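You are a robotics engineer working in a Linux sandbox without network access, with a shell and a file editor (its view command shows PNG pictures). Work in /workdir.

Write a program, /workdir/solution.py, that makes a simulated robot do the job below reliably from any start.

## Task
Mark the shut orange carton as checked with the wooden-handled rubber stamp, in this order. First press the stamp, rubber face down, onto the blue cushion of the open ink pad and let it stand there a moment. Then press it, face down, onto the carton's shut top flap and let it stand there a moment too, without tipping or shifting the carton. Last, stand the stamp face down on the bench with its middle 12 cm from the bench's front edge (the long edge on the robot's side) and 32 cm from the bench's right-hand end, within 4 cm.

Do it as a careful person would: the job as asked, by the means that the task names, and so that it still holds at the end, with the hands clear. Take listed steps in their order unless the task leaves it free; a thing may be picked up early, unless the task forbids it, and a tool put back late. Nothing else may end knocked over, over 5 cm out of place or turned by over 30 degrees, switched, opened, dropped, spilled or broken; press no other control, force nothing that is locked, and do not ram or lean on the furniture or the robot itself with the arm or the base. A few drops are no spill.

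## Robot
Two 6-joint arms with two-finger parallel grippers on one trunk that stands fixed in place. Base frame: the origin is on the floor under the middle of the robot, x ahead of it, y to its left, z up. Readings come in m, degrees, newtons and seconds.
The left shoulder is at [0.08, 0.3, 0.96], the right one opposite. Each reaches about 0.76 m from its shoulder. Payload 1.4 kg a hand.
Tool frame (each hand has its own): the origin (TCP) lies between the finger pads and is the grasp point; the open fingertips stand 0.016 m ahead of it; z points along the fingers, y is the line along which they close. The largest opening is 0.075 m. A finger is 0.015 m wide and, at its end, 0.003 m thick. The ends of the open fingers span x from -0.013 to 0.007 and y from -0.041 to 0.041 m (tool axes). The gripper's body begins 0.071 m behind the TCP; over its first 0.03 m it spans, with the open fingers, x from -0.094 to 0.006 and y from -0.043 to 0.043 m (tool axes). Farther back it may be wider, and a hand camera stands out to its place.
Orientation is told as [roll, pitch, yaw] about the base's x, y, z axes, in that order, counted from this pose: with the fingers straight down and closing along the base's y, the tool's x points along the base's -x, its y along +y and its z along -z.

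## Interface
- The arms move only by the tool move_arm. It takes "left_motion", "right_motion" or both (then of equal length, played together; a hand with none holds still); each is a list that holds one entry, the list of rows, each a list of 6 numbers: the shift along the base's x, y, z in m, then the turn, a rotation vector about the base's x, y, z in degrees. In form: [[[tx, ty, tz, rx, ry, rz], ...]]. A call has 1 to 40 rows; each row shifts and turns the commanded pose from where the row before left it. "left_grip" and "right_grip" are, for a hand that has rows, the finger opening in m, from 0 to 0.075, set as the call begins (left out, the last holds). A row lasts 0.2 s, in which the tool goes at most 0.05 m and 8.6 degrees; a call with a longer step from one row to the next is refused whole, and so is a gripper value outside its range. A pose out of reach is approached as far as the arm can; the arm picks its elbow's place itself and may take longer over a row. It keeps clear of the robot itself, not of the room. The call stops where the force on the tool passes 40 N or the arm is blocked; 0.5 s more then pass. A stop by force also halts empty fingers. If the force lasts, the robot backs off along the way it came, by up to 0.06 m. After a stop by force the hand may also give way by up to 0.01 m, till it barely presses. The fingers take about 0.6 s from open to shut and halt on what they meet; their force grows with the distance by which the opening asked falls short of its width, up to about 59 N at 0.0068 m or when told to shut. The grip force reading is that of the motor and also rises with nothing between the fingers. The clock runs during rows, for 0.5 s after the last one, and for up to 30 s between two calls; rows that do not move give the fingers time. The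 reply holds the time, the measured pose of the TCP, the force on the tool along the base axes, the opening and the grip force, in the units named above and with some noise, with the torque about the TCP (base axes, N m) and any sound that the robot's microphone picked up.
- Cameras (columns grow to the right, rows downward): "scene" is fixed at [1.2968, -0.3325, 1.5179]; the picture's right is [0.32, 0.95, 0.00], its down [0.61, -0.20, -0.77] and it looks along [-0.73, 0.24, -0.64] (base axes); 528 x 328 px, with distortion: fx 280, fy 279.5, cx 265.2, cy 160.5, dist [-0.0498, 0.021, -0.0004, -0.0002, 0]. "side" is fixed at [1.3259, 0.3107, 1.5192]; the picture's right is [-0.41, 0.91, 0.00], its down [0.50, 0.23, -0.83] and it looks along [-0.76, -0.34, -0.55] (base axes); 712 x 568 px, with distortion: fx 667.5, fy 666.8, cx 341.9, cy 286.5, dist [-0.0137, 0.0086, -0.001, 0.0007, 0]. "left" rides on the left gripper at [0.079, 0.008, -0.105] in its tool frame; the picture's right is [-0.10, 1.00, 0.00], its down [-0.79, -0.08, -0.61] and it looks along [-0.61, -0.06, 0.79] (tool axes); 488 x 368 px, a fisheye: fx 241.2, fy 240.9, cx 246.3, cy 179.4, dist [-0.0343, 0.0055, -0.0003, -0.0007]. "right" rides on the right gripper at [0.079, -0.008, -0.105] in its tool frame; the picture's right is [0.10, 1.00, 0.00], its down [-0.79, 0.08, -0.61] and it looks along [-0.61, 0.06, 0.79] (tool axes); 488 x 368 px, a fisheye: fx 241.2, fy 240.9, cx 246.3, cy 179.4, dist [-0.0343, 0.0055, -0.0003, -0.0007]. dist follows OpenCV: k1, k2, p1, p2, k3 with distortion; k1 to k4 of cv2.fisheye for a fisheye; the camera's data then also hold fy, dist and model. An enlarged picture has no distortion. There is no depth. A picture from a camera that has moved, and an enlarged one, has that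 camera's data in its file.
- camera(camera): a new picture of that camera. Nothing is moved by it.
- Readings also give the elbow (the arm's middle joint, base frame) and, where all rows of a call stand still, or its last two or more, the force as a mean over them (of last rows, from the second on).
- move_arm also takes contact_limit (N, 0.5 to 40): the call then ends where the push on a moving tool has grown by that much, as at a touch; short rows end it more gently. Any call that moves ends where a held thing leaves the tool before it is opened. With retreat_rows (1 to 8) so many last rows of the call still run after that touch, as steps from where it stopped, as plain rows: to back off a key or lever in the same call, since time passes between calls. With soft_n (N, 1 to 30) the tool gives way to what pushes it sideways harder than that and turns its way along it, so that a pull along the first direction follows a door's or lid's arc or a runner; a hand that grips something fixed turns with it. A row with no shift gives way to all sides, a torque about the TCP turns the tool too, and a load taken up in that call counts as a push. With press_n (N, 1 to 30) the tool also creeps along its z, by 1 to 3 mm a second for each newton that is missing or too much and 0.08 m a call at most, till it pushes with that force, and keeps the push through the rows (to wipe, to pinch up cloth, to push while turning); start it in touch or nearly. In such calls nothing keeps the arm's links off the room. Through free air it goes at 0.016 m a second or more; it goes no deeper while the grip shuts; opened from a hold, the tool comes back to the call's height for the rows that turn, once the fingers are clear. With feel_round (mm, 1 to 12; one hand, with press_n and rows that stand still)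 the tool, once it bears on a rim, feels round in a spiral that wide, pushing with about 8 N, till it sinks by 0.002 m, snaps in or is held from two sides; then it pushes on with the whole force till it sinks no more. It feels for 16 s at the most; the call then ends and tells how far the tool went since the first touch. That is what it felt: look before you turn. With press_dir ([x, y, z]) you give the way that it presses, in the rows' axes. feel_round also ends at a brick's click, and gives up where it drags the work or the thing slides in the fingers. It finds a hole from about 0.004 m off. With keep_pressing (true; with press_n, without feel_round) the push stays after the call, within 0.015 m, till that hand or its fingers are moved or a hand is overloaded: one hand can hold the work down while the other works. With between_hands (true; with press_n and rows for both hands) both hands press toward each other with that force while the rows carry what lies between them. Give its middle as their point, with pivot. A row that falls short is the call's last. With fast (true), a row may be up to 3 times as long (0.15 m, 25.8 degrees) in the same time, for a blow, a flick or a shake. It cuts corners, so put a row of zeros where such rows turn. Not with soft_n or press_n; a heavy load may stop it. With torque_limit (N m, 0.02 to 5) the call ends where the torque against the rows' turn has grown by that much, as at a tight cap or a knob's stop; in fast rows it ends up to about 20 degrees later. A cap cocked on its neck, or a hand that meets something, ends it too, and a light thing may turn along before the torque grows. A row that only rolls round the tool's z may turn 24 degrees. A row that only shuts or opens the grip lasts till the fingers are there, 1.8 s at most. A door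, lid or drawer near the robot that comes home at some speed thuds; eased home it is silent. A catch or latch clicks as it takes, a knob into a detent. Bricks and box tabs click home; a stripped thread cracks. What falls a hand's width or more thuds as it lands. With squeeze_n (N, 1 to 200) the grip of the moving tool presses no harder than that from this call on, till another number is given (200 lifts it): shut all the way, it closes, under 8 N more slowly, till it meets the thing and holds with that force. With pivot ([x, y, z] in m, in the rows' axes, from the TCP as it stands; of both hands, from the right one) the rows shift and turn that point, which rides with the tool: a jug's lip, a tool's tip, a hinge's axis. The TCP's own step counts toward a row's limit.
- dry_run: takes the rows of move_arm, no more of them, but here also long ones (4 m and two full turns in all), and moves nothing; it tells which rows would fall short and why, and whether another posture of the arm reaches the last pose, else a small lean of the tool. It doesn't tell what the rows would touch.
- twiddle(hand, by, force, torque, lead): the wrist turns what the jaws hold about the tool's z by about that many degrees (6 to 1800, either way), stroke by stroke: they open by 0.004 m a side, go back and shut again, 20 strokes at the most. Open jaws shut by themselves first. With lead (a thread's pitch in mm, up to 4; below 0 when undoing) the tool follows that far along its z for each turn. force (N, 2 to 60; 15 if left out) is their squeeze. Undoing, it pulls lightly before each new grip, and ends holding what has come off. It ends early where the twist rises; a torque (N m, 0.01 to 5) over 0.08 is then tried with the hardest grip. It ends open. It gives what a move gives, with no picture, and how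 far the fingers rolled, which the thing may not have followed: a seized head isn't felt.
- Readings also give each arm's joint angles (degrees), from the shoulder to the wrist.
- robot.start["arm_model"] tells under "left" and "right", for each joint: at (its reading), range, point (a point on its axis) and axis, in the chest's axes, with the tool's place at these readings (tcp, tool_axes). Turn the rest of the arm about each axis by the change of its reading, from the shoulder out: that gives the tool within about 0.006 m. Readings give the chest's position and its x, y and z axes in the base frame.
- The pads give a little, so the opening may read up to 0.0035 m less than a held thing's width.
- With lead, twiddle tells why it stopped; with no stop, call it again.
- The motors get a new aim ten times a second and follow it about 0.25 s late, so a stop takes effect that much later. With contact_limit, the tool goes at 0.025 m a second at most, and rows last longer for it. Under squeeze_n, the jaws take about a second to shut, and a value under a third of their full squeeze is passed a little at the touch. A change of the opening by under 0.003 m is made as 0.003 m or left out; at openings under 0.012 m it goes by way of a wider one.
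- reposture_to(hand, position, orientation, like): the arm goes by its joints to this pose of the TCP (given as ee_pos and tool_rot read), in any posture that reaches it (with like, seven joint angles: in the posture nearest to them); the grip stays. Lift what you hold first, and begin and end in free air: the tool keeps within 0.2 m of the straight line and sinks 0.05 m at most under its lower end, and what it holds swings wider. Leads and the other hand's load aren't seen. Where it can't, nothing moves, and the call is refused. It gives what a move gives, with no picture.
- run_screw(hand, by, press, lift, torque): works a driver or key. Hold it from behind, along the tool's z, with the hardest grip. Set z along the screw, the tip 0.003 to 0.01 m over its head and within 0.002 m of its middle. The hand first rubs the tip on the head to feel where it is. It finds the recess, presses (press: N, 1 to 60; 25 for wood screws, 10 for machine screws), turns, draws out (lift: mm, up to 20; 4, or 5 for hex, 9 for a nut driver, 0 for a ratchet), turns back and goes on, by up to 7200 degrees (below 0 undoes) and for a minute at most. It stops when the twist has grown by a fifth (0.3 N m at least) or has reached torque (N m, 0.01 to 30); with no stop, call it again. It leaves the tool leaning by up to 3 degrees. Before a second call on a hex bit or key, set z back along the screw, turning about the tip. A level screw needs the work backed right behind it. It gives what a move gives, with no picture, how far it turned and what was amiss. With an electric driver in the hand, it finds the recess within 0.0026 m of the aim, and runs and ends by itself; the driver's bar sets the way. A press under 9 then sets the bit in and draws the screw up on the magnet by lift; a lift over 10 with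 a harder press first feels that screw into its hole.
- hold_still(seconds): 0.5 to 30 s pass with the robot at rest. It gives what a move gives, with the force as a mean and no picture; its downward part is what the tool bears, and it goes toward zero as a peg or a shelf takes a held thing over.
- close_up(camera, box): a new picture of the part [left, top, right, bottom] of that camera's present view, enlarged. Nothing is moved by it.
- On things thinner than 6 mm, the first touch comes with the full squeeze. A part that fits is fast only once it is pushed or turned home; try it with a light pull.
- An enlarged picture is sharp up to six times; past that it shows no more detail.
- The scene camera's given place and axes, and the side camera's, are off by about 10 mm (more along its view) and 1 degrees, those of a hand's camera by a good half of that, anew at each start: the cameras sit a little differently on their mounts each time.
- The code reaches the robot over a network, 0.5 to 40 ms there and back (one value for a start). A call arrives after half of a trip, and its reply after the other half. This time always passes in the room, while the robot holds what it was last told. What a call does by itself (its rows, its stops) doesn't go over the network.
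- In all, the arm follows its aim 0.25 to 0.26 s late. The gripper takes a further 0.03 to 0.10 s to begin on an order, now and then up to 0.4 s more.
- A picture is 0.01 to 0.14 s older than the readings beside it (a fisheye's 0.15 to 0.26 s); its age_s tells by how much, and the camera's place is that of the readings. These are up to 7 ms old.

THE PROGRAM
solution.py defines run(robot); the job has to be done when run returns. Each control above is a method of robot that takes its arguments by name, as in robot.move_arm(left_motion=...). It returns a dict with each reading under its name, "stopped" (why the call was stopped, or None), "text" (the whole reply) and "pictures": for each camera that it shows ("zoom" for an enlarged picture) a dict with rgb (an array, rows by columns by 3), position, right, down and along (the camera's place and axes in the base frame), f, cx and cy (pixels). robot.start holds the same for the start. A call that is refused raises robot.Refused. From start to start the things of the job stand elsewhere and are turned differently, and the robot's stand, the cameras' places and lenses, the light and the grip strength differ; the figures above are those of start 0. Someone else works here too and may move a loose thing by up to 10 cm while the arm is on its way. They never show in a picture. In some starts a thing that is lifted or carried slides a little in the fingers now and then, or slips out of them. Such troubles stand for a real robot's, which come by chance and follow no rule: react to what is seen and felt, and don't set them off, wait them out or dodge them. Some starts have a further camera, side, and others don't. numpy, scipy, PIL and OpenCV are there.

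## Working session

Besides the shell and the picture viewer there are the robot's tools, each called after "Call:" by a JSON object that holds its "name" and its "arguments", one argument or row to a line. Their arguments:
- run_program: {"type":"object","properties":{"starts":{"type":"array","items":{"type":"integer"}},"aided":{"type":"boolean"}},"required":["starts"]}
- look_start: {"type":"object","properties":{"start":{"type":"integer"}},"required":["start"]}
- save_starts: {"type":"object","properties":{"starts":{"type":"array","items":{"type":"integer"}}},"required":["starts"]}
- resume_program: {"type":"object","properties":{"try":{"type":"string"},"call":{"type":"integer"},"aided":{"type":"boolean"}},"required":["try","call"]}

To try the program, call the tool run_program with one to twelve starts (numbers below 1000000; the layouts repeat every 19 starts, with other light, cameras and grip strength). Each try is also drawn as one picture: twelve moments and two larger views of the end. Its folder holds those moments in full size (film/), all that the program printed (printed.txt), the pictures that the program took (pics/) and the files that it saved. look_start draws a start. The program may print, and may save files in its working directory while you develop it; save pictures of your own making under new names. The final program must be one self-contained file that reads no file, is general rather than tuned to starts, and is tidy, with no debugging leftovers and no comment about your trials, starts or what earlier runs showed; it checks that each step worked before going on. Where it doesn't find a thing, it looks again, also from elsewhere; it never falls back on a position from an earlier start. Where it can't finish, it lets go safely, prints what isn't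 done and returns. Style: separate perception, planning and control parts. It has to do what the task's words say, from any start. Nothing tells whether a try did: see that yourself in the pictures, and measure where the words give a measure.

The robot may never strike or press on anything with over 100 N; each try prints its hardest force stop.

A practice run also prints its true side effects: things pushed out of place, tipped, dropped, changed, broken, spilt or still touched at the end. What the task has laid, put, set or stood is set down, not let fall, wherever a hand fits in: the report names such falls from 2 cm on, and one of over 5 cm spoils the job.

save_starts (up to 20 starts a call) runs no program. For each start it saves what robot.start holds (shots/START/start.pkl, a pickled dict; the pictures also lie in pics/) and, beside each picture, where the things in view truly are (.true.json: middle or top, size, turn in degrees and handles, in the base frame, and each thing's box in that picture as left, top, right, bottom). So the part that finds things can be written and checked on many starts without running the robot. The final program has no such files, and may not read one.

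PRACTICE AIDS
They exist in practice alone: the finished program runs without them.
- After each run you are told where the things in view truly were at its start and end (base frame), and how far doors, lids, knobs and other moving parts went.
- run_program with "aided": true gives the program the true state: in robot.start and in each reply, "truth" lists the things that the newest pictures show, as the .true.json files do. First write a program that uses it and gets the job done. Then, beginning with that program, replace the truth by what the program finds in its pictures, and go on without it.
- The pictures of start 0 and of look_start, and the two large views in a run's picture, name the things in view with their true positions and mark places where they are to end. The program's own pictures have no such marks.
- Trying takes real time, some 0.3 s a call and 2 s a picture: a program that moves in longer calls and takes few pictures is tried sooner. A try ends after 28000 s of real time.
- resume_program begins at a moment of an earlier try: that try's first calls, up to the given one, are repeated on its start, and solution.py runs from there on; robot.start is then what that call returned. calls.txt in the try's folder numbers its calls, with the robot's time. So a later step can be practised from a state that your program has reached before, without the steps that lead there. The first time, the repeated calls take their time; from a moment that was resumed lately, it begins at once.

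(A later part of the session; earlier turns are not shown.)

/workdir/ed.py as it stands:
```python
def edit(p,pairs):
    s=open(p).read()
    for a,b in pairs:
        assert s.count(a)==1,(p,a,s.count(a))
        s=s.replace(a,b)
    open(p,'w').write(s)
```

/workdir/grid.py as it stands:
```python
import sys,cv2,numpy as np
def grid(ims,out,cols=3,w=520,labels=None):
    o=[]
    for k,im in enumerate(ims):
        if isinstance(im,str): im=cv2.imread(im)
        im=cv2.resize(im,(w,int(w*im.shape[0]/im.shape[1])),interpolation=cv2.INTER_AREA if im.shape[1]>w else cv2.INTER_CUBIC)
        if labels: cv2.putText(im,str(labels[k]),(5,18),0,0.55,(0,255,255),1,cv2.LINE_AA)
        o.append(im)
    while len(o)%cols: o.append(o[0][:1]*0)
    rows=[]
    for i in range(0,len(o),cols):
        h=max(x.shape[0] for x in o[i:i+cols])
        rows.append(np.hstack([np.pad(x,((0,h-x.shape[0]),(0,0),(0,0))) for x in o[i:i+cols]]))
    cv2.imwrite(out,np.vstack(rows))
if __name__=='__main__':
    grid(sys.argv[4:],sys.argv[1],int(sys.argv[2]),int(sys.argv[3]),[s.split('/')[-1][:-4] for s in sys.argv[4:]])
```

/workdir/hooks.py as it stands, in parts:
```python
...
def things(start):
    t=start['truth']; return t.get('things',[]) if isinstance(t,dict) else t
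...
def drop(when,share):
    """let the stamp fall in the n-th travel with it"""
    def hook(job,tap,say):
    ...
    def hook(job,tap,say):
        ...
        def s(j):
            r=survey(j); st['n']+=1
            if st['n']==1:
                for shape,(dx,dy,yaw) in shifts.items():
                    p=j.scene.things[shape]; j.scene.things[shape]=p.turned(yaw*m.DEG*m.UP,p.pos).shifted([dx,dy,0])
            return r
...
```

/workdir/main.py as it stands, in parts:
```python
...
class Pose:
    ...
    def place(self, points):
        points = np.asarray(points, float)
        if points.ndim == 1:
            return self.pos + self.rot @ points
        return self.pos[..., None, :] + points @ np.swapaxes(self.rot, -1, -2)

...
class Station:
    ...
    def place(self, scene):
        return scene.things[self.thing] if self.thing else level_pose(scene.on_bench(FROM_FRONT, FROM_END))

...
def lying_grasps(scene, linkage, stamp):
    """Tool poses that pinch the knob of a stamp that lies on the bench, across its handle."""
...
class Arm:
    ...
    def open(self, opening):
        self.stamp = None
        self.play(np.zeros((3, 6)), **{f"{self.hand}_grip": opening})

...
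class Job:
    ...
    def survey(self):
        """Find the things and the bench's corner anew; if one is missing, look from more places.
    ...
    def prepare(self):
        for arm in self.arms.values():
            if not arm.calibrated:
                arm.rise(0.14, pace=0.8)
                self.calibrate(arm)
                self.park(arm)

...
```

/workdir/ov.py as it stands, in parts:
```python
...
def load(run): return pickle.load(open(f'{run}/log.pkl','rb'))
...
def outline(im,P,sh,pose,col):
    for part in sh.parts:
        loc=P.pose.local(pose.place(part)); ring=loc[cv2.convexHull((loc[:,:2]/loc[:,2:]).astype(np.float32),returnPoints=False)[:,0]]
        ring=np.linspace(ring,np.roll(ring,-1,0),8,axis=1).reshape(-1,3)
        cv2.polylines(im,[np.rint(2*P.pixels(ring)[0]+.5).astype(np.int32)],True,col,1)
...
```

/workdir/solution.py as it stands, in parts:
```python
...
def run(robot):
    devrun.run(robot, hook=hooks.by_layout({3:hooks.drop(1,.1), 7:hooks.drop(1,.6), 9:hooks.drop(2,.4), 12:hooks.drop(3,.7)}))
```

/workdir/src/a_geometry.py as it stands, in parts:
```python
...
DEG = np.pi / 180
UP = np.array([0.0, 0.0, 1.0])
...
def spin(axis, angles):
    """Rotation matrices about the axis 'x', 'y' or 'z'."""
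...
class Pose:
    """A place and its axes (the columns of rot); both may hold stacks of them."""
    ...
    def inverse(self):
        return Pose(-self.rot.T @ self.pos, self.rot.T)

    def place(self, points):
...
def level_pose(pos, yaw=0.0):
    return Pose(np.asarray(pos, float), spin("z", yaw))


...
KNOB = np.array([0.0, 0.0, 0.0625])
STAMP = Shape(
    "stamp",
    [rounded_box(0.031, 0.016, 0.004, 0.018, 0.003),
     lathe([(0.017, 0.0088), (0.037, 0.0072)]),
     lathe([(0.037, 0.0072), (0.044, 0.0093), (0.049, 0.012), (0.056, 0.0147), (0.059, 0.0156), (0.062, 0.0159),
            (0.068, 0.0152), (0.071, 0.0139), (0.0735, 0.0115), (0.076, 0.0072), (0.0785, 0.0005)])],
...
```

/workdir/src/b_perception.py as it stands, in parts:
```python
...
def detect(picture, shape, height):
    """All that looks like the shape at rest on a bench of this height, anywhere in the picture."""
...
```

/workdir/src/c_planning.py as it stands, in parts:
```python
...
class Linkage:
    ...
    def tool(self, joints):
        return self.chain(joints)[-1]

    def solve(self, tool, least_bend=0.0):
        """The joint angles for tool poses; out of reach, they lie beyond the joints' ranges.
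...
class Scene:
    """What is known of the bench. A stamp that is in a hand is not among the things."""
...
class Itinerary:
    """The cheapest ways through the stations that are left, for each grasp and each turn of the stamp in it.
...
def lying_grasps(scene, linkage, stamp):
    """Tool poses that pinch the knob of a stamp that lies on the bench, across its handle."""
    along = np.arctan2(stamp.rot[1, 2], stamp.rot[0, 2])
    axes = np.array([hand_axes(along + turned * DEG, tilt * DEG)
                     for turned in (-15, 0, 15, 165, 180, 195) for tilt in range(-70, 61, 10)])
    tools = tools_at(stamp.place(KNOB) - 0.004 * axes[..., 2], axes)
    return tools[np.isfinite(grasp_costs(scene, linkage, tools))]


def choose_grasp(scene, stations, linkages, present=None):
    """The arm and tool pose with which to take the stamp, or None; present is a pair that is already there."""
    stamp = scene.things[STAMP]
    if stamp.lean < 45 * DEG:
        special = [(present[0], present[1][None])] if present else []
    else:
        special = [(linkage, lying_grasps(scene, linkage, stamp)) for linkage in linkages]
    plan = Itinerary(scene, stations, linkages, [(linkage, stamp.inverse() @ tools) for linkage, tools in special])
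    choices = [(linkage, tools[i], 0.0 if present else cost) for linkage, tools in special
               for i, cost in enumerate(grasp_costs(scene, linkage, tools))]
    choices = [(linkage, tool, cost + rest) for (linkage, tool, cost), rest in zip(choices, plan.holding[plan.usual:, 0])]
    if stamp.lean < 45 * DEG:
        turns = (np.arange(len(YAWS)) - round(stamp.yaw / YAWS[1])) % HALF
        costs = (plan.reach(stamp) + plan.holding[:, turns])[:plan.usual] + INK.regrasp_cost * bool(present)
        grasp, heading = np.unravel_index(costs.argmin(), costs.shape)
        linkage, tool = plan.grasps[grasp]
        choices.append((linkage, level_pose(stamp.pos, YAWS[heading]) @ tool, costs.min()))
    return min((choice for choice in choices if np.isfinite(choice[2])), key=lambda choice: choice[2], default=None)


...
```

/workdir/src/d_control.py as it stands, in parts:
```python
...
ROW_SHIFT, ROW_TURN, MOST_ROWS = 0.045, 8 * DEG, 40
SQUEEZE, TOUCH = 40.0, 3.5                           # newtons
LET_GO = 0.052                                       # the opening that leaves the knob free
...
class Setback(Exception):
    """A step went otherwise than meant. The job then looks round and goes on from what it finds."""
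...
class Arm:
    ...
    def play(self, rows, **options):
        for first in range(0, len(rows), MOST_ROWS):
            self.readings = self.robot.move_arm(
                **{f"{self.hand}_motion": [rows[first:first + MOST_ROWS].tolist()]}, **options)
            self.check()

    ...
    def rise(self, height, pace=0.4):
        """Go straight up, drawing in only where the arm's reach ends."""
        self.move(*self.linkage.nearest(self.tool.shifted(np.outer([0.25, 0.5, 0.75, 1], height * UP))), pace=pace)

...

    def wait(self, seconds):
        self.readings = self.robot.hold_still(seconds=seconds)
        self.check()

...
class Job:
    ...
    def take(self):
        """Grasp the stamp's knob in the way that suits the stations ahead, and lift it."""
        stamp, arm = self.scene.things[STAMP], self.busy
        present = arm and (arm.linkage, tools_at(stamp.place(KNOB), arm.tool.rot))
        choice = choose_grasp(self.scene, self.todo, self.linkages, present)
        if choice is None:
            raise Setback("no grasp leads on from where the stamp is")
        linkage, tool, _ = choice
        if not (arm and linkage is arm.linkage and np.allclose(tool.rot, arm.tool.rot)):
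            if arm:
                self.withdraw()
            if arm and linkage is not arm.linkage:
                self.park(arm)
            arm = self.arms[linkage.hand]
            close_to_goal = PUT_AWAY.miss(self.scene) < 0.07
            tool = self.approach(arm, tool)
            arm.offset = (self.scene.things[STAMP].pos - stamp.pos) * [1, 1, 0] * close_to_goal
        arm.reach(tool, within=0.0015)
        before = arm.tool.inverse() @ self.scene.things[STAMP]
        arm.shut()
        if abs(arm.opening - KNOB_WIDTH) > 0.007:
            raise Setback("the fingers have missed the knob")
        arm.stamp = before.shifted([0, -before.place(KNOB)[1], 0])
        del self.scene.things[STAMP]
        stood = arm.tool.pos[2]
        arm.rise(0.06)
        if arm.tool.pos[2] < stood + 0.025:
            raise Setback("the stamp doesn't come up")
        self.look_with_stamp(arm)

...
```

Call:
{"name": "run_program", "arguments": {
  "starts": [3,7,9,12],
  "aided": true
}}

```text
start 3: the program ran to its end; ended at 363 s after 217 calls; force stops 0; side effects: none; picture: runs/017_start3/film.png
truly, at the start (base frame, m): rubber stamp middle [0.587, 0.186, 0.799], turned -79.0 degrees; ink pad top [0.511, 0.006, 0.774], turned -7.0 degrees; carton flap middle [0.447, -0.11, 0.95], turned to -0.0 degrees (shut 0.0, open 150.0); packing bench top [0.61, 0.05, 0.76], turned -90.0 degrees; fan carton middle [0.45, -0.11, 0.855], turned -90.0 degrees; trim strip middle [0.615, 0.29, 0.801], turned 0.0 degrees; finished hand fan middle [0.626, 0.29, 0.783], turned 0.0 degrees; trim strip middle [0.615, 0.465, 0.801], turned 0.0 degrees; finished hand fan middle [0.626, 0.465, 0.783], turned 0.0 degrees; batch card middle [0.62, -0.12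, 0.76], turned -90.0 degrees; ink pad middle [0.516, 0.042, 0.768], turned -7.0 degrees; fan head middle [0.714, 0.29, 0.788], turned to 0.0 degrees (shut 0.0, open 80.0); fan head middle [0.714, 0.465, 0.788], turned to 0.0 degrees (shut 0.0, open 80.0); battery cell middle [0.755, 0.395, 0.792], turned -90.0 degrees; battery cell middle [0.782, 0.388, 0.792], turned -90.0 degrees; handle shell middle [0.765, 0.475, 0.766], turned -86.0 degrees
truly, at the end (base frame, m): rubber stamp middle [0.387, 0.059, 0.799], turned 25.0 degrees; ink pad top [0.512, 0.006, 0.774], turned -7.0 degrees; carton flap middle [0.447, -0.11, 0.95], turned to -0.0 degrees (shut 0.0, open 150.0); packing bench top [0.61, 0.05, 0.76], turned -90.0 degrees; fan carton middle [0.45, -0.11, 0.855], turned -90.0 degrees; trim strip middle [0.615, 0.465, 0.801], turned 0.0 degrees
truly, parts that move: carton flap turns from 0 (shut) to 150 (open) degrees: -0 at the start, -0 to -0 on the way, -0 at the end; fan head turns from 0 (shut) to 80 (open) degrees: 0 at the start, 0 to 0 on the way, 0 at the end; fan head turns from 0 (shut) to 80 (open) degrees: 0 at the start, 0 to 0 on the way, 0 at the end; fan head turns from 0 (shut) to 80 (open) degrees: 0 at the start, 0 to 0 on the way, 0 at the end; fan impeller turns from 0 (shut) to 360 (open) degrees: 0 at the start, 0 to 0 on the way, 0 at the end; top pedestal drawer slides from 0 (shut) to 455 (open) mm: 0 at the start, 0 to 0 on the way, 0 at the end
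[36] DROP from [0.6 0.2 0.8]
[38] Setback: the stamp has slipped out of the fingers.
[83] Setback: the stamp isn't where it was.
[217] The carton is stamped, and the stamp stands at its place.
[217] END t 362.6 cpu 54.7

start 7: the program ran to its end; ended at 307 s after 176 calls; force stops 0; side effects: none; picture: runs/017_start7/film.png
truly, at the start (base frame, m): rubber stamp middle [0.485, 0.216, 0.799], turned -101.0 degrees; ink pad top [0.625, 0.012, 0.774], turned 172.0 degrees; carton flap middle [0.497, -0.16, 0.95], turned to -0.0 degrees (shut 0.0, open 150.0); packing bench top [0.66, 0.0, 0.76], turned -90.0 degrees; fan carton middle [0.5, -0.16, 0.855], turned -90.0 degrees; trim strip middle [0.665, 0.24, 0.801], turned 0.0 degrees; trim strip middle [0.665, 0.415, 0.801], turned 0.0 degrees; finished hand fan middle [0.676, 0.24, 0.783], turned 0.0 degrees; finished hand fan middle [0.676, 0.415, 0.783], turned 0.0 degrees; batch card middle [0.67, -0.17, 0.76], turned -90.0 degrees; fan head middle [0.764, 0.24, 0.788], turned to 0.0 degrees (shut 0.0, open 80.0); ink pad middle [0.62, -0.024, 0.768], turned 172.0 degrees; fan impeller middle [0.765, 0.233, 0.788], turned to 0.0 degrees (shut 0.0, open 360.0); fan impeller middle [0.765, 0.408, 0.788], turned to 0.0 degrees (shut 0.0, open 360.0); fan head middle [0.764, 0.415, 0.788], turned to 0.0 degrees (shut 0.0, open 80.0); battery cell middle [0.805, 0.345, 0.792], turned -90.0 degrees
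truly, at the end (base frame, m): rubber stamp middle [0.426, 0.008, 0.799], turned -10.0 degrees; ink pad top [0.625, 0.012, 0.774], turned 172.0 degrees; carton flap middle [0.498, -0.16, 0.95], turned to -0.0 degrees (shut 0.0, open 150.0); packing bench top [0.66, 0.0, 0.76], turned -90.0 degrees; fan carton middle [0.501, -0.16, 0.855], turned -90.0 degrees
truly, parts that move: carton flap turns from 0 (shut) to 150 (open) degrees: -0 at the start, -0 to -0 on the way, -0 at the end; fan head turns from 0 (shut) to 80 (open) degrees: 0 at the start, 0 to 0 on the way, 0 at the end; fan impeller turns from 0 (shut) to 360 (open) degrees: 0 at the start, 0 to 0 on the way, 0 at the end; fan impeller turns from 0 (shut) to 360 (open) degrees: 0 at the start, 0 to 0 on the way, 0 at the end; fan head turns from 0 (shut) to 80 (open) degrees: 0 at the start, 0 to 0 on the way, 0 at the end; fan head turns from 0 (shut) to 80 (open) degrees: 0 at the start, 0 to 0 on the way, 0 at the end; fan impeller turns from 0 (shut) to 360 (open) degrees: 0 at the start, 0 to 0 on the way, 0 at the end; top pedestal drawer slides from 0 (shut) to 455 (open) mm: 0 at the start, 0 to 0 on the way, 0 at the end
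[36] DROP from [0.5 0.1 0.8]
[38] Setback: the stamp has slipped out of the fingers.
[176] The carton is stamped, and the stamp stands at its place.
[176] END t 306.8 cpu 36.7

start 9: the program ran to its end; ended at 560 s after 302 calls; force stops 0; side effects: stamp tipped; stamp was dropped, not set down; picture: runs/017_start9/film.png
truly, at the start (base frame, m): rubber stamp middle [0.466, 0.218, 0.799], turned 43.0 degrees; ink pad top [0.642, 0.034, 0.774], turned -121.0 degrees; carton flap middle [0.547, -0.16, 0.95], turned to -0.0 degrees (shut 0.0, open 150.0); packing bench top [0.71, 0.0, 0.76], turned -90.0 degrees; fan carton middle [0.55, -0.16, 0.855], turned -90.0 degrees; trim strip middle [0.715, 0.24, 0.801], turned 0.0 degrees; trim strip middle [0.715, 0.415, 0.801], turned 0.0 degrees; finished hand fan middle [0.726, 0.24, 0.783], turned 0.0 degrees; finished hand fan middle [0.726, 0.415, 0.783], turned 0.0 degrees; batch card middle [0.72, -0.17, 0.76], turned -90.0 degrees; ink pad middle [0.673, 0.015, 0.768], turned -121.0 degrees; fan head middle [0.814, 0.24, 0.788], turned to 0.0 degrees (shut 0.0, open 80.0); fan impeller middle [0.815, 0.233, 0.788], turned to 0.0 degrees (shut 0.0, open 360.0); fan impeller middle [0.815, 0.408, 0.788], turned to 0.0 degrees (shut 0.0, open 360.0); fan head middle [0.814, 0.415, 0.788], turned to 0.0 degrees (shut 0.0, open 80.0)
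truly, at the end (base frame, m): rubber stamp middle [0.461, -0.075, 0.782], turned -142.0 degrees; ink pad top [0.642, 0.034, 0.774], turned -121.0 degrees; carton flap middle [0.547, -0.16, 0.95], turned to -0.0 degrees (shut 0.0, open 150.0); packing bench top [0.71, 0.0, 0.76], turned -90.0 degrees
truly, parts that move: carton flap turns from 0 (shut) to 150 (open) degrees: -0 at the start, -0 to -0 on the way, -0 at the end; fan head turns from 0 (shut) to 80 (open) degrees: 0 at the start, 0 to 0 on the way, 0 at the end; fan impeller turns from 0 (shut) to 360 (open) degrees: 0 at the start, 0 to 0 on the way, 0 at the end; fan impeller turns from 0 (shut) to 360 (open) degrees: 0 at the start, 0 to 0 on the way, 0 at the end; fan head turns from 0 (shut) to 80 (open) degrees: 0 at the start, 0 to 0 on the way, 0 at the end; fan head turns from 0 (shut) to 80 (open) degrees: 0 at the start, 0 to 0 on the way, 0 at the end; fan impeller turns from 0 (shut) to 360 (open) degrees: 0 at the start, 0 to 0 on the way, 0 at the end; top pedestal drawer slides from 0 (shut) to 455 (open) mm: 0 at the start, 0 to 0 on the way, 0 at the end
[63] DROP from [0.6 0.  1. ]
[64] SOUND heard: thud
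[65] Setback: the stamp has slipped out of the fingers.
[101] Setback: no grasp leads on from where the stamp is.
[133] Setback: no grasp leads on from where the stamp is.
[165] Setback: no grasp leads on from where the stamp is.
[197] Setback: no grasp leads on from where the stamp is.
[212] Setback: the stamp has been moved.
[212] Setback: no grasp leads on from where the stamp is.
[225] Setback: no grasp leads on from where the stamp is.
[267] Setback: the stamp isn't where it was.
[302] Setback: no grasp leads on from where the stamp is.
[302] Not done: stamp the carton; stand the stamp at its place on the bench.
[302] END t 560.3 cpu 105.0

start 12: the program ran to its end; ended at 287 s after 171 calls; force stops 0; side effects: none; picture: runs/017_start12/film.png
truly, at the start (base frame, m): rubber stamp middle [0.515, 0.198, 0.799], turned -45.0 degrees; ink pad top [0.638, -0.035, 0.774], turned -86.0 degrees; carton flap middle [0.547, -0.16, 0.95], turned to -0.0 degrees (shut 0.0, open 150.0); packing bench top [0.71, 0.0, 0.76], turned -90.0 degrees; fan carton middle [0.55, -0.16, 0.855], turned -90.0 degrees; trim strip middle [0.715, 0.24, 0.801], turned 0.0 degrees; trim strip middle [0.715, 0.415, 0.801], turned 0.0 degrees; finished hand fan middle [0.726, 0.24, 0.783], turned 0.0 degrees; finished hand fan middle [0.726, 0.415, 0.783], turned 0.0 degrees; batch card middle [0.72, -0.17, 0.76], turned -90.0 degrees; ink pad middle [0.674, -0.033, 0.768], turned -86.0 degrees; fan head middle [0.814, 0.24, 0.788], turned to 0.0 degrees (shut 0.0, open 80.0); fan impeller middle [0.815, 0.233, 0.788], turned to 0.0 degrees (shut 0.0, open 360.0); fan impeller middle [0.815, 0.408, 0.788], turned to 0.0 degrees (shut 0.0, open 360.0);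 fan head middle [0.814, 0.415, 0.788], turned to 0.0 degrees (shut 0.0, open 80.0)
truly, at the end (base frame, m): rubber stamp middle [0.482, -0.001, 0.799], turned -124.0 degrees; ink pad top [0.638, -0.035, 0.774], turned -86.0 degrees; carton flap middle [0.547, -0.159, 0.95], turned to -0.0 degrees (shut 0.0, open 150.0); packing bench top [0.71, 0.0, 0.76], turned -90.0 degrees
truly, parts that move: carton flap turns from 0 (shut) to 150 (open) degrees: -0 at the start, -0 to -0 on the way, -0 at the end; fan head turns from 0 (shut) to 80 (open) degrees: 0 at the start, 0 to 0 on the way, 0 at the end; fan impeller turns from 0 (shut) to 360 (open) degrees: 0 at the start, 0 to 0 on the way, 0 at the end; fan impeller turns from 0 (shut) to 360 (open) degrees: 0 at the start, 0 to 0 on the way, 0 at the end; fan head turns from 0 (shut) to 80 (open) degrees: 0 at the start, 0 to 0 on the way, 0 at the end; top pedestal drawer slides from 0 (shut) to 455 (open) mm: 0 at the start, 0 to 0 on the way, 0 at the end; fan head turns from 0 (shut) to 80 (open) degrees: 0 at the start, 0 to 0 on the way, 0 at the end; fan impeller turns from 0 (shut) to 360 (open) degrees: 0 at the start, 0 to 0 on the way, 0 at the end
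[77] Setback: the left arm can't reach far enough.
[79] DROP from [0.4 0.1 0.9]
[80] SOUND heard: thud
[81] Setback: the stamp has slipped out of the fingers.
[171] The carton is stamped, and the stamp stands at its place.
[171] END t 287.2 cpu 38.4
```

```bash
cd /workdir && sed -n '/DROP/,$p' runs/017_start9/trace.txt | cut -c1-190 | head -30; echo; sed -n '/DROP/,$p' runs/017_start3/trace.txt | grep -v glance | cut -c1-180 | head -42; echo; grep -B8 -A6 "reach far" runs/017_start12/trace.txt | cut -c1-190
```

```text
[ 63 108.8] DROP from [0.6 0.  1. ]
[ 64 111.0] SOUND heard: thud
[ 65 114.3] Setback: the stamp has slipped out of the fingers.
[ 81 141.7] few sightings 1 stamp
[101 174.6] few sightings 1 stamp
[101 174.6] survey h 0.7574 corner [ 366.1 -316. ] -0.5 {'ink pad': (array([645.7,  32.7]), 59, 0), 'carton': (array([ 553.2, -161.4]), 90, 0), 'stamp': (array([430.9, -93.7]), -152, 108)} [
[101 174.6] grasp None
[101 174.6] Setback: no grasp leads on from where the stamp is.
[113 198.4] few sightings 1 stamp
[133 233.2] few sightings 2 stamp
[133 233.2] survey h 0.758 corner [ 366.1 -316. ] -0.5 {'ink pad': (array([646.5,  31.1]), 59, 0), 'carton': (array([ 553.9, -162.8]), 90, 0), 'stamp': (array([ 434.1, -103.2]), -141, 108)} 
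[133 233.2] grasp None
[133 233.2] Setback: no grasp leads on from where the stamp is.
[145 256.3] few sightings 1 stamp
[165 289.2] few sightings 2 stamp
[165 289.2] survey h 0.7585 corner [ 366.1 -316. ] -0.5 {'ink pad': (array([646.9,  31.9]), 59, 0), 'carton': (array([ 554.2, -162.2]), 0, 0), 'stamp': (array([ 435.3, -101.8]), -140, 108)} 
[165 289.2] grasp None
[165 289.2] Setback: no grasp leads on from where the stamp is.
[177 312.2] few sightings 1 stamp
[197 345.2] few sightings 1 stamp
[197 345.2] survey h 0.7586 corner [ 366.1 -316. ] -0.5 {'ink pad': (array([647.1,  32.7]), 59, 0), 'carton': (array([ 554.6, -161.4]), 90, 0), 'stamp': (array([ 437. , -104.6]), -137, 108)}
[197 345.2] grasp None
[197 345.2] Setback: no grasp leads on from where the stamp is.
[209 371.2] few sightings 2 stamp
[209 371.2] survey h 0.7575 corner [ 366.1 -316. ] -0.5 {'ink pad': (array([646.3,  30.7]), 59, 0), 'carton': (array([ 552.2, -163.3]), -1, 0), 'stamp': (array([ 441.1, -119.5]), 145, 90)} [
[209 371.2] grasp ('left tilt 30 q [ 28.  75.  44.  57.  56. 101.]', 16.8)
[210 371.2]   glance False 8 2569
[212 384.0]   track stamp NONE 0.37
[212 384.0] Setback: the stamp has been moved.
[212 384.0] grasp None

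[ 36  61.9] DROP from [0.6 0.2 0.8]
[ 38  66.6] Setback: the stamp has slipped out of the fingers.
[ 54  92.3] survey h 0.7617 corner [ 263.3 -266.5] -0.5 {'ink pad': (array([515.8,   6.3]), -8, 0), 'carton': (array([ 454.5, -112.2]), 0, 0), 'stamp': (array([568.1, 184.7]), -94,
[ 54  92.3] grasp ('left tilt 40 q [ 13.  34. 119. -11.  86.  -2.]', 11.9)
[ 57 102.9]   track stamp d [-6.7 -3.5 -1.2] rot [0.  2.  0.3] lean 88.0 sc 0.84 | vs truth [ 2.5 -3.4  1.9] yaw -1 truetilt 89 knob [49.7 -8.3 65.6]
[ 59 104.5]   track stamp d [-0.8  0.2 -1.2] rot [0.1 1.4 0.2] lean 88.6 sc 0.73 | vs truth [ 1.7 -3.3  2.6] yaw -0 truetilt 89 knob [10.5  0.3 67.2]
[ 61 107.2]   track stamp d [ 1.3 -1.6 -2.1] rot [ 0.3  0.3 -0.5] lean 89.7 sc 0.7 | vs truth [ 3.1 -4.6  1.3] yaw -1 truetilt 89 knob [-7.  -0.5  8.4]
[ 64 112.6]   shut 0.0293 38.2 knob in tool [-5.9 -0.6  6.3]
[ 66 114.5]   track stamp d [-17.3   8.1 -55.4] rot [-1.2 43.6  9.4] lean 45.3 sc 0.71 | vs truth [ 3.7 -3.6 -0. ] yaw -0 truetilt 44 knob [ 1.1 -0.2 16.6]
[ 66 114.5] placing ('ink the s', array([51.6,  0.6, 77.6]), 'left tilt 18 q [26. 50. 65. 49. 84. 86.]', 8.6)
[ 69 122.5]   track stamp d [ 0.2 -0.2  1.2] rot [ 0.3 -0.7  0. ] lean 1.3 sc 0.7 | vs truth [ 3.3 -2.6 -0.5] yaw -0 truetilt 1 knob [ 2.  -0.4 15.5]
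[ 69 122.5]   track ink pad d [ 1.3 -4.2 -5.5] rot [-0.2 -0.6 -0.2] lean 0.6 sc 1.0 | vs truth [ 6.2 -3.9 -3.8] yaw -1 truetilt None
[ 71 125.0]   track stamp d [-0.4 -0.1  0.9] rot [ 0.2 -0.2  0.2] lean 0.5 sc 0.83 | vs truth [ 2.2 -3.7  1.9] yaw -1 truetilt 1 knob [ 2.5 -0.4 14.6]
[ 71 125.0]   track ink pad d [-0.8  0.4  2.1] rot [-0.7 -0.7 -0.1] lean 1.0 sc 1.0 | vs truth [ 5.4 -3.5 -1.7] yaw -1 truetilt None
[ 77 132.5]   bears True from [518.7   2.2 776.3] lean 0.6 moved [-0.4  0.8 -1.2] [4.6, -2.2, 5.8]
[ 79 136.7]   wait F [0.39, -0.42, 8.82] tcp [514.6   9.6 849.3] w 0.0293
[ 82 142.7]   wait F [0.17, 0.09, 0.51] tcp [515.2   7.7 851.7] w 0.0522
[ 83 142.7]   track stamp NONE 0.23
[ 83 142.7] Setback: the stamp isn't where it was.
[ 98 169.6] few sightings 2 stamp
[ 98 169.6] few sightings 1 ink pad
[118 203.4] few sightings 1 ink pad
[118 203.4] survey h 0.7638 corner [ 263.3 -266.5] -0.5 {'ink pad': (array([514. ,  -5.1]), -7, 0), 'carton': (array([ 450.6, -123.3]), -91, 0), 'stamp': (array([526.3, -16.9]), -2
[118 203.4] grasp ('left tilt 50 q [ 24.  59.  60.  37.  45. -57.]', 3.9)
[121 221.8]   track stamp d [-15.6  18.1  11.9] rot [-1.   0.9  8.8] lean 1.4 sc 0.7 | vs truth [-4.8 -3.   1.6] yaw -4 truetilt 0 knob [ 32.6 -14.   65.3]
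[123 224.9]   track stamp d [ 1.5 -0.2  0.2] rot [-2.   0.5  1. ] lean 2.1 sc 0.72 | vs truth [-2.6 -1.4  1.8] yaw -3 truetilt 0 knob [10.1  3.3 56.7]
[125 227.6]   track stamp d [-2.8 -5.9 -0.1] rot [ 0.1  0.1 -1.1] lean 0.1 sc 0.76 | vs truth [-5.1 -6.5  1.7] yaw -4 truetilt 0 knob [-9.4 -2.1  6.9]
[130 235.4]   shut 0.0296 38.9 knob in tool [-5.4 -0.2  1.3]
[132 237.1]   track stamp d [-0.4  2.1  1.3] rot [ 2.2 -0.6  2.4] lean 2.9 sc 0.72 | vs truth [-3.  -6.2  2.9] yaw -2 truetilt 2 knob [-6.4 -1.   1.5]
[132 237.1] placing ('ink the s', array([51.4, -0.5, 77.8]), 'left tilt 52 q [ 24.  47.  82.  17.  49. -42.]', 2.7)
[135 240.2]   track stamp d [ 0.   0.5 -0.1] rot [ 0.6 -0.2  1.4] lean 1.2 sc 0.68 | vs truth [-3.3 -7.6  2.3] yaw 0 truetilt 2 knob [-6.5 -1.2  1.7]
[135 240.2]   track ink pad d [-5.5  1.5 -2.6] rot [-0.9  0.3 -1.5] lean 1.0 sc 1.0 | vs truth [-2.6 -9.5  1.1] yaw -2 truetilt None
[137 242.6]   track stamp d [-0.1  0.   0.1] rot [-0.1  0.  -1.2] lean 0.4 sc 0.7 | vs truth [-3.8 -7.5  2.8] yaw -1 truetilt 2 knob [-6.5 -1.2  1.5]
[137 242.6]   track ink pad d [-0.5  1.7 -0.3] rot [-0.9  0.1 -0.1] lean 0.9 sc 1.0 | vs truth [-3.1 -7.8  0.9] yaw -2 truetilt None
[142 249.3]   bears True from [507.   -0.6 776.8] lean 0.2 moved [-0.4 -0.7 -1.1] [0.2, -0.5, 5.8]
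[144 253.5]   wait F [2.16, -0.7, 10.03] tcp [507.9   4.6 832.1] w 0.0296
[147 259.7]   wait F [0.66, -0.03, 1.1] tcp [508.9   3.8 833.8] w 0.0516
[148 259.7]   track stamp d [-0.8  0.5 -0.4] rot [ 2.2  0.  -0.7] lean 2.2 sc 0.8 | vs truth [-3.4 -6.   2.5] yaw -1 truetilt 0 knob [-8.6 -1.9  3. ]
[148 259.7] grasp ('left tilt 53 q [ 24.  46.  84.  16.  47. -44.]', 1.6)
[153 267.2]   shut 0.0296 37.7 knob in tool [-5.3 -1.3  1.7]
[155 268.9]   track stamp d [-1.1  2.6  1.5] rot [2.3 0.  0.8] lean 3.1 sc 0.75 | vs truth [-2.7 -6.4  3.7] yaw -1 truetilt 1 knob [-5.8 -1.1  1.4]
[155 268.9] placing ('stamp the', array([ 45.1, -12.3,  95.4]), 'left tilt 56 q [ 41.  33.  68.  28.  65. -16.]', 1.6)

[ 65 104.5]   track stamp d [-2.1 -4.6  0.1] rot [ 1.  -2.2 -1. ] lean 2.4 sc 0.81 | vs truth [  0.5 -10.3  12.9] yaw -1 truetilt 0 knob [ 6.7 -6.2 58.5]
[ 68 108.0]   track stamp d [ 1.4 -0.7  2.9] rot [ 0.3 -2.5 -0.3] lean 2.6 sc 0.83 | vs truth [ -0.7 -11.6  15.8] yaw -1 truetilt 0 knob [-7.6 -2.2 -1.3]
[ 72 115.0]   shut 0.0294 36.6 knob in tool [-12.1   0.4   0.2]
[ 74 116.7]   track stamp d [3.7 0.4 3.8] rot [ 1.3 -3.2 -0.3] lean 2.6 sc 0.73 | vs truth [ -0.9 -10.   16. ] yaw -1 truetilt 1 knob [-11.8  -0.5   0. ]
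[ 74 116.7] placing ('stamp the', array([ 55.3, -16.3,  95.1]), 'left tilt 59 q [42. 52. 45. 20. 88.  2.]', 2.8)
[ 75 116.7]   glance False 23 1096
[ 77 121.8]   track stamp d [-0.1  0.1 -0.2] rot [-0.1 -0.  -0.2] lean 9.7 sc 0.72 | vs truth [ -0.9 -12.4  12.5] yaw -1 truetilt 10 knob [-11.5  -0.5  -0. ]
[ 77 121.8]   track carton d [ -1.6 -12.6  10.8] rot [-0.6 -0.8  0.7] lean 1.0 sc 0.92 | vs truth [  2.8 -16.2  12. ] yaw 1 truetilt 0
[ 77 121.8] Setback: the left arm can't reach far enough.
[ 78 124.0] placing ('set the s', array([43.7,  8.1, 76.1]), 'left tilt 59 q [ 32.  27. 144. -53.  96.   7.]', 10.7)
[ 79 127.8] DROP from [0.4 0.1 0.9]
[ 80 129.1] SOUND heard: thud
[ 81 132.7] Setback: the stamp has slipped out of the fingers.
[ 97 158.6] survey h 0.7634 corner [ 367.1 -318.7] 0.0 {'ink pad': (array([642.5, -33.2]), 93, 0), 'carton': (array([ 553.9, -159.4]), 0, 0), 'stamp': (array([447.9,  86.9]), 118, 0)} [array
[ 97 158.6] grasp ('right tilt 40 q [-45.  43.  88.   9.  91.   1.]', 2.2)
```

```bash
cd /workdir && cat > replay.py <<'EOF'
"""Replay a logged run through the present code up to call n."""
import pickle,os,numpy as np, main as m
class Stop(BaseException): pass
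class Refused(Exception): pass
class Mock:
    Refused=Refused
    def __init__(s,D,n): s.start=D['start']; s.log=D['log']; s.n=0; s.last=n
    def __getattr__(s,name):
        def f(**k):
            if s.n>=s.last: raise Stop
            nm,_,r=s.log[s.n]
            assert nm==name,(s.n+1,nm,name)
            s.n+=1; return r
        return f
def survey_at(run,first,last,holding=False):
    """a Job whose first survey is replayed, then the one that takes calls first..last"""
    D=pickle.load(open(f'runs/{run}/log.pkl','rb')); r=Mock(D,10**6); job=m.Job(r); job.prepare(); job.survey()
    if first:
        r.n=first-1
        for a in job.arms.values():
            a.readings=[x[2] for x in D['log'][:first-1] if 'left_ee_pos' in x[2]][-1]; a.aim=a.joints
        job.survey()
    return job,D
def job_at(run,n,hook=None):
    D=pickle.load(open(f'runs/{run}/log.pkl','rb')); r=Mock(D,n); job=m.Job(r)
    if hook: hook(job,r,print)
    try: job.run()
    except Stop: pass
    return job,D
EOF
cat > t9.py <<'EOF'
import replay,hooks,main as m,numpy as np,pickle,cv2
from grid import grid
from ov import outline
np.set_printoptions(precision=2,suppress=True,linewidth=190)
pics=[]; f=m.Job.look_round
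def lr(j,t): pics.append(f(j,t)); return pics[-1]
m.Job.look_round=lr
job,D=replay.job_at('017_start9',101,hooks.drop(2,.4))
sc=job.scene; st=sc.things[m.STAMP]; print(st.pos,st.place(m.KNOB),st.place([0,0,.039]))
pickle.dump((sc.things,sc.height,sc.corner,sc.clutter,job.linkages,pics[-1]),open('/tmp/s9.pkl','wb'))
for L in job.linkages: print(L.hand,len(m.lying_grasps(sc,L,st).pos))
ims=[]
for P in pics[-1]:
    im=cv2.resize(P.rgb[:,:,::-1],None,fx=2,fy=2); outline(im,P,m.STAMP,st,(0,255,0)); ims.append(im)
    print([(round(s.score,2),round(s.rest.lean/m.DEG)) for s in m.detect(P,m.STAMP,sc.height)])
grid(ims,'v/a.png',4,480,['']*len(ims))
EOF
python t9.py
```

```text
DROP from [0.59 0.   0.98]
Setback: the stamp has slipped out of the fingers.
Setback: no grasp leads on from where the stamp is.
[ 0.43 -0.09  0.79] [ 0.48 -0.07  0.77] [ 0.46 -0.08  0.78]
left 6
right 3
[(np.float64(0.74), 108)]
[(np.float64(0.69), 90), (np.float64(0.74), 108)]
[]
[]
[]
[]
[]
[]
[(np.float64(0.7), 108)]
[]
```

View /workdir/v/a.png

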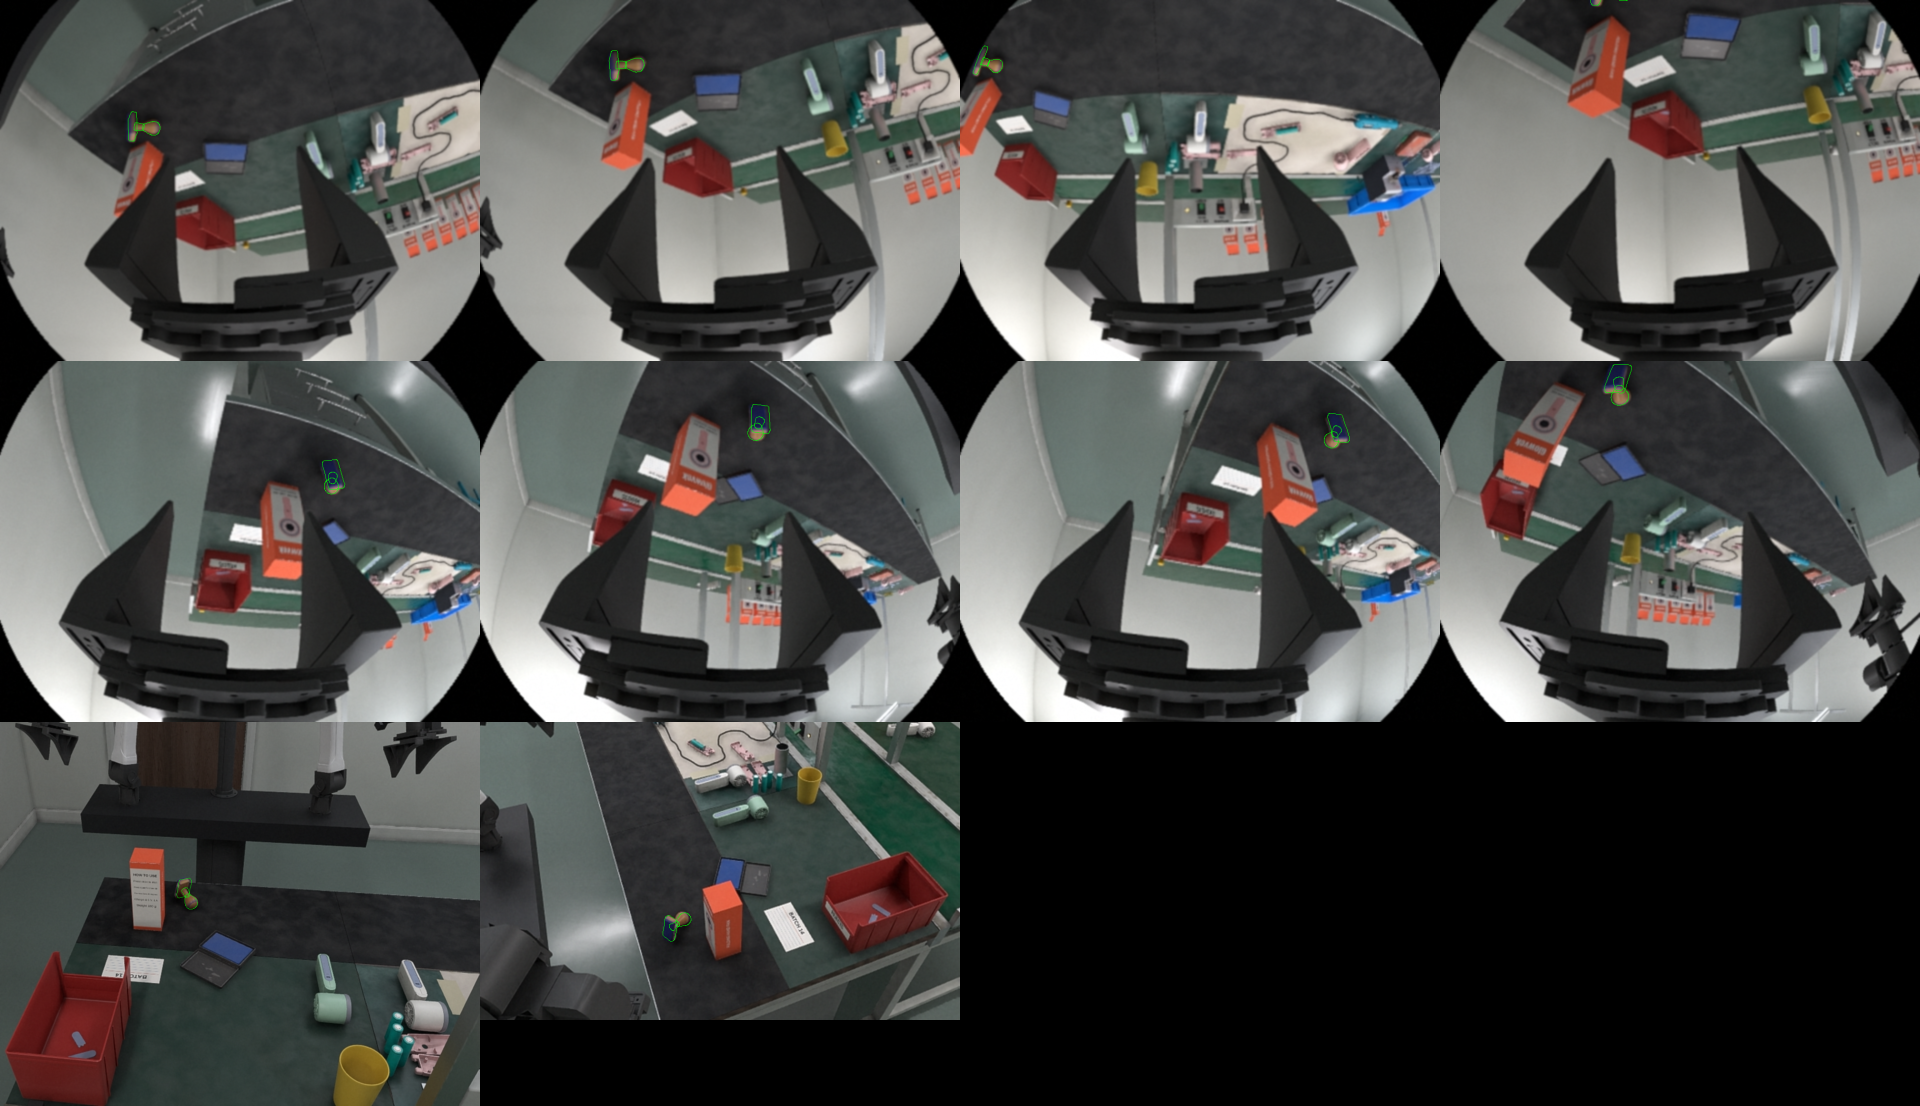

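```bash
cd /workdir && python - <<'EOF'
from ed import edit
edit('src/c_planning.py',[
('''                     for turned in (-15, 0, 15, 165, 180, 195) for tilt in range(-70, 61, 10)])''',
 '''                     for turned in (-20, -10, 0, 10, 20, 160, 170, 180, 190, 200) for tilt in range(-60, 61, 10)])'''),
('''def choose_grasp(''','''def hanging(stamp, tools):
    """The stamp in the axes of tools that hold its knob loosely, once it has swung down between their pads."""
    hinge, handle = tools.rot[..., 1], stamp.rot[:, 2]
    angles = np.arctan2(np.cross(handle, UP) @ hinge.T, handle[2] - (hinge @ handle) * hinge[..., 2])
    back = np.swapaxes(tools.rot, -1, -2)
    rot = spin("y", angles) @ back @ stamp.rot
    return Pose((back @ (stamp.place(KNOB) - tools.pos)[..., None])[..., 0] - rot @ KNOB, rot)


def choose_grasp('''),
('''    if stamp.lean < 45 * DEG:
        special = [(present[0], present[1][None])] if present else []
    else:
        special = [(linkage, lying_grasps(scene, linkage, stamp)) for linkage in linkages]
    plan = Itinerary(scene, stations, linkages, [(linkage, stamp.inverse() @ tools) for linkage, tools in special])
''','''    if stamp.lean < 45 * DEG:
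        special = [(present[0], present[1][None])] if present else []
    else:
        special = [(linkage, lying_grasps(scene, linkage, stamp)) for linkage in linkages]
    plan = Itinerary(scene, stations, linkages, [(linkage, hanging(stamp, tools).inverse()) for linkage, tools in special])
'''),
])
edit('src/a_geometry.py',[
('''        return Pose(-self.rot.T @ self.pos, self.rot.T)
''','''        back = np.swapaxes(self.rot, -1, -2)
        return Pose(-(back @ self.pos[..., None])[..., 0], back)
''')])
edit('src/d_control.py',[
('SQUEEZE, TOUCH = 40.0, 3.5                           # newtons','SQUEEZE, LOOSE, TOUCH = 40.0, 5.0, 3.5               # newtons'),
('''    def wait(self, seconds):''','''    def squeeze(self, force):
        self.play(np.zeros((4, 6)), squeeze_n=force, **{f"{self.hand}_grip": 0.0})

    def lift(self):
        """Lift the stamp. One that lies is held loosely meanwhile, so that it swings upright under its knob."""
        start, stamp = self.tool.pos[2], self.tool @ self.stamp
        if stamp.lean < 45 * DEG:
            self.rise(0.06)
        else:
            self.squeeze(LOOSE)
            self.rise(0.11, pace=0.25)
            self.squeeze(SQUEEZE)
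            self.stamp = hanging(self.tool @ self.stamp, self.tool)
        if self.tool.pos[2] < start + 0.025:
            raise Setback("the stamp doesn't come up")

    def wait(self, seconds):'''),
('''        stood = arm.tool.pos[2]
        arm.rise(0.06)
        if arm.tool.pos[2] < stood + 0.025:
            raise Setback("the stamp doesn't come up")
''','''        arm.lift()
'''),
])
open('hooks.py','a').write('''
class Resumed:
    """the first n calls come from a log, the rest from the robot"""
    def __init__(s,robot,run,n):
        D=pickle.load(open(f'/workdir/runs/{run}/log.pkl','rb')); s._r=robot; s.start=D['start']; s._log=D['log'][:n]; s.Refused=robot.Refused
    def __getattr__(s,name):
        def f(**k):
            if s._log:
                nm,_,r=s._log.pop(0); assert nm==name,(nm,name,len(s._log)); return r
            return getattr(s._r,name)(**k)
        return f
''')
EOF
sh build.sh; cat > t9b.py <<'EOF'
import pickle,main as m,numpy as np,time
things,h,corner,clutter,Ls,_=pickle.load(open('/tmp/s9.pkl','rb'))
things={[s for s in m.SHAPES if s.name==k.name][0]:v for k,v in things.items()}
sc=m.Scene(things,h,corner,clutter)
r=m.choose_grasp(sc,[m.MARK,m.PUT_AWAY],Ls); print(r[0].hand,np.round(r[0].solve(r[1])/m.DEG),r[2]); print((r[1]@m.hanging(things[m.STAMP],r[1])).lean/m.DEG)
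# any lying place and turn
rng=np.random.default_rng(0); out=[]
for i in range(40):
    rest=m.STAMP.rests[2+i%2]; p=np.array([rng.uniform(.42,.7),rng.uniform(-.1,.25),h]); yaw=rng.uniform(0,6.28)
    things[m.STAMP]=m.level_pose(p,yaw)@rest
    r=m.choose_grasp(sc,[m.MARK,m.PUT_AWAY],Ls)
    k=things[m.STAMP].place(m.KNOB); hd=things[m.STAMP].rot[:,2]
    out.append(f"({k[0]:.2f},{k[1]:.2f},{np.degrees(np.arctan2(hd[1],hd[0])):.0f}):{r[0].hand[0]+str(round(r[2])) if r else 'NONE'}")
print(' '.join(out))
EOF
python t9b.py; head -3 runs/017_start9/calls.txt; sed -n '100,102p' runs/017_start9/calls.txt | cut -c1-150
cat > solution.py <<'EOF'
import sys; sys.path.insert(0,'/workdir')
import devrun, hooks, main as m
def run(robot):
    devrun.run(hooks.Resumed(robot,'017_start9',101), hook=hooks.drop(2,.4))
EOF
```

```text
right [-35.  38. 118. -23.  70. -16.] 9.328494774002028
18.982569010146005
(0.61,-0.07,-75):NONE (0.48,0.15,-32):l14 (0.57,0.22,106):l14 (0.74,0.19,1):NONE (0.60,-0.08,173):NONE (0.41,0.19,-165):r6 (0.51,-0.01,-80):l15 (0.42,0.09,-127):r6 (0.59,-0.03,-91):NONE (0.66,0.09,-126):NONE (0.66,-0.01,-41):NONE (0.60,0.14,112):l18 (0.53,0.15,-114):r10 (0.49,0.15,116):r10 (0.63,0.07,51):NONE (0.63,-0.06,-136):NONE (0.38,0.18,-167):r6 (0.54,0.23,21):l14 (0.53,0.01,72):r8 (0.70,-0.00,19):NONE (0.57,-0.08,-57):NONE (0.55,-0.05,-118):r15 (0.52,0.27,41):l14 (0.50,0.09,-26):r7 (0.54,0.30,90):l14 (0.60,0.12,-2):NONE (0.62,0.06,-177):NONE (0.57,0.03,-77):NONE (0.48,0.17,166):r8 (0.67,-0.12,-98):NONE (0.69,0.18,-85):NONE (0.72,0.23,-16):l15 (0.42,0.19,-130):r6 (0.66,0.13,84):NONE (0.71,0.23,6):l15 (0.62,0.03,-25):NONE (0.39,0.20,131):r8 (0.49,0.16,6):r7 (0.61,0.02,-116):NONE (0.49,0.22,24):r7
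1 2.4 s move_arm
2 5.6 s move_arm
3 5.6 s close_up
100 174.7 s close_up
101 174.8 s close_up
102 184.4 s move_arm
```

Call:
{"name": "resume_program", "arguments": {
  "try": "017_start9",
  "call": 101,
  "aided": true
}}

```text
start 9: the program ran to its end; ended at 691 s after 236 calls; force stops 0; side effects: stamp tipped; stamp was dropped, not set down; picture: runs/018_start9/film.png
truly, at the start (base frame, m): rubber stamp middle [0.466, 0.218, 0.799], turned 43.0 degrees; ink pad top [0.642, 0.034, 0.774], turned -121.0 degrees; carton flap middle [0.547, -0.16, 0.95], turned to -0.0 degrees (shut 0.0, open 150.0); packing bench top [0.71, 0.0, 0.76], turned -90.0 degrees; fan carton middle [0.55, -0.16, 0.855], turned -90.0 degrees; trim strip middle [0.715, 0.24, 0.801], turned 0.0 degrees; trim strip middle [0.715, 0.415, 0.801], turned 0.0 degrees; finished hand fan middle [0.726, 0.24, 0.783], turned 0.0 degrees; finished hand fan middle [0.726, 0.415, 0.783], turned 0.0 degrees; batch card middle [0.72, -0.17, 0.76], turned -90.0 degrees; ink pad middle [0.673, 0.015, 0.768], turned -121.0 degrees; fan head middle [0.814, 0.24, 0.788], turned to 0.0 degrees (shut 0.0, open 80.0); fan impeller middle [0.815, 0.233, 0.788], turned to 0.0 degrees (shut 0.0, open 360.0); fan impeller middle [0.815, 0.408, 0.788], turned to 0.0 degrees (shut 0.0, open 360.0); fan head middle [0.814, 0.415, 0.788], turned to 0.0 degrees (shut 0.0, open 80.0)
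truly, at the end (base frame, m): rubber stamp middle [0.461, -0.075, 0.782], turned -142.0 degrees; ink pad top [0.642, 0.034, 0.774], turned -121.0 degrees; carton flap middle [0.547, -0.16, 0.95], turned to -0.0 degrees (shut 0.0, open 150.0); packing bench top [0.71, 0.0, 0.76], turned -90.0 degrees
truly, parts that move: carton flap turns from 0 (shut) to 150 (open) degrees: -0 at the start, -0 to -0 on the way, -0 at the end; fan head turns from 0 (shut) to 80 (open) degrees: 0 at the start, 0 to 0 on the way, 0 at the end; fan impeller turns from 0 (shut) to 360 (open) degrees: 0 at the start, 0 to 0 on the way, 0 at the end; fan impeller turns from 0 (shut) to 360 (open) degrees: 0 at the start, 0 to 0 on the way, 0 at the end; fan head turns from 0 (shut) to 80 (open) degrees: 0 at the start, 0 to 0 on the way, 0 at the end; fan impeller turns from 0 (shut) to 360 (open) degrees: 0 at the start, 0 to 0 on the way, 0 at the end; fan head turns from 0 (shut) to 80 (open) degrees: 0 at the start, 0 to 0 on the way, 0 at the end; top pedestal drawer slides from 0 (shut) to 455 (open) mm: 0 at the start, 0 to 0 on the way, 0 at the end
[63] DROP from [0.6 0.  1. ]
[64] SOUND heard: thud
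[65] Setback: the stamp has slipped out of the fingers.
[104] Setback: the stamp isn't where it was.
[140] Setback: the stamp isn't where it was.
[178] Setback: the stamp isn't where it was.
[194] Setback: the stamp isn't where it was.
[230] Setback: the stamp isn't where it was.
[266] Setback: the stamp isn't where it was.
[282] Setback: the stamp isn't where it was.
[320] Setback: the stamp isn't where it was.
[336] Setback: the stamp has been moved.
[337] Not done: stamp the carton; stand the stamp at its place on the bench.
[337] END t 690.5 cpu 128.6
```

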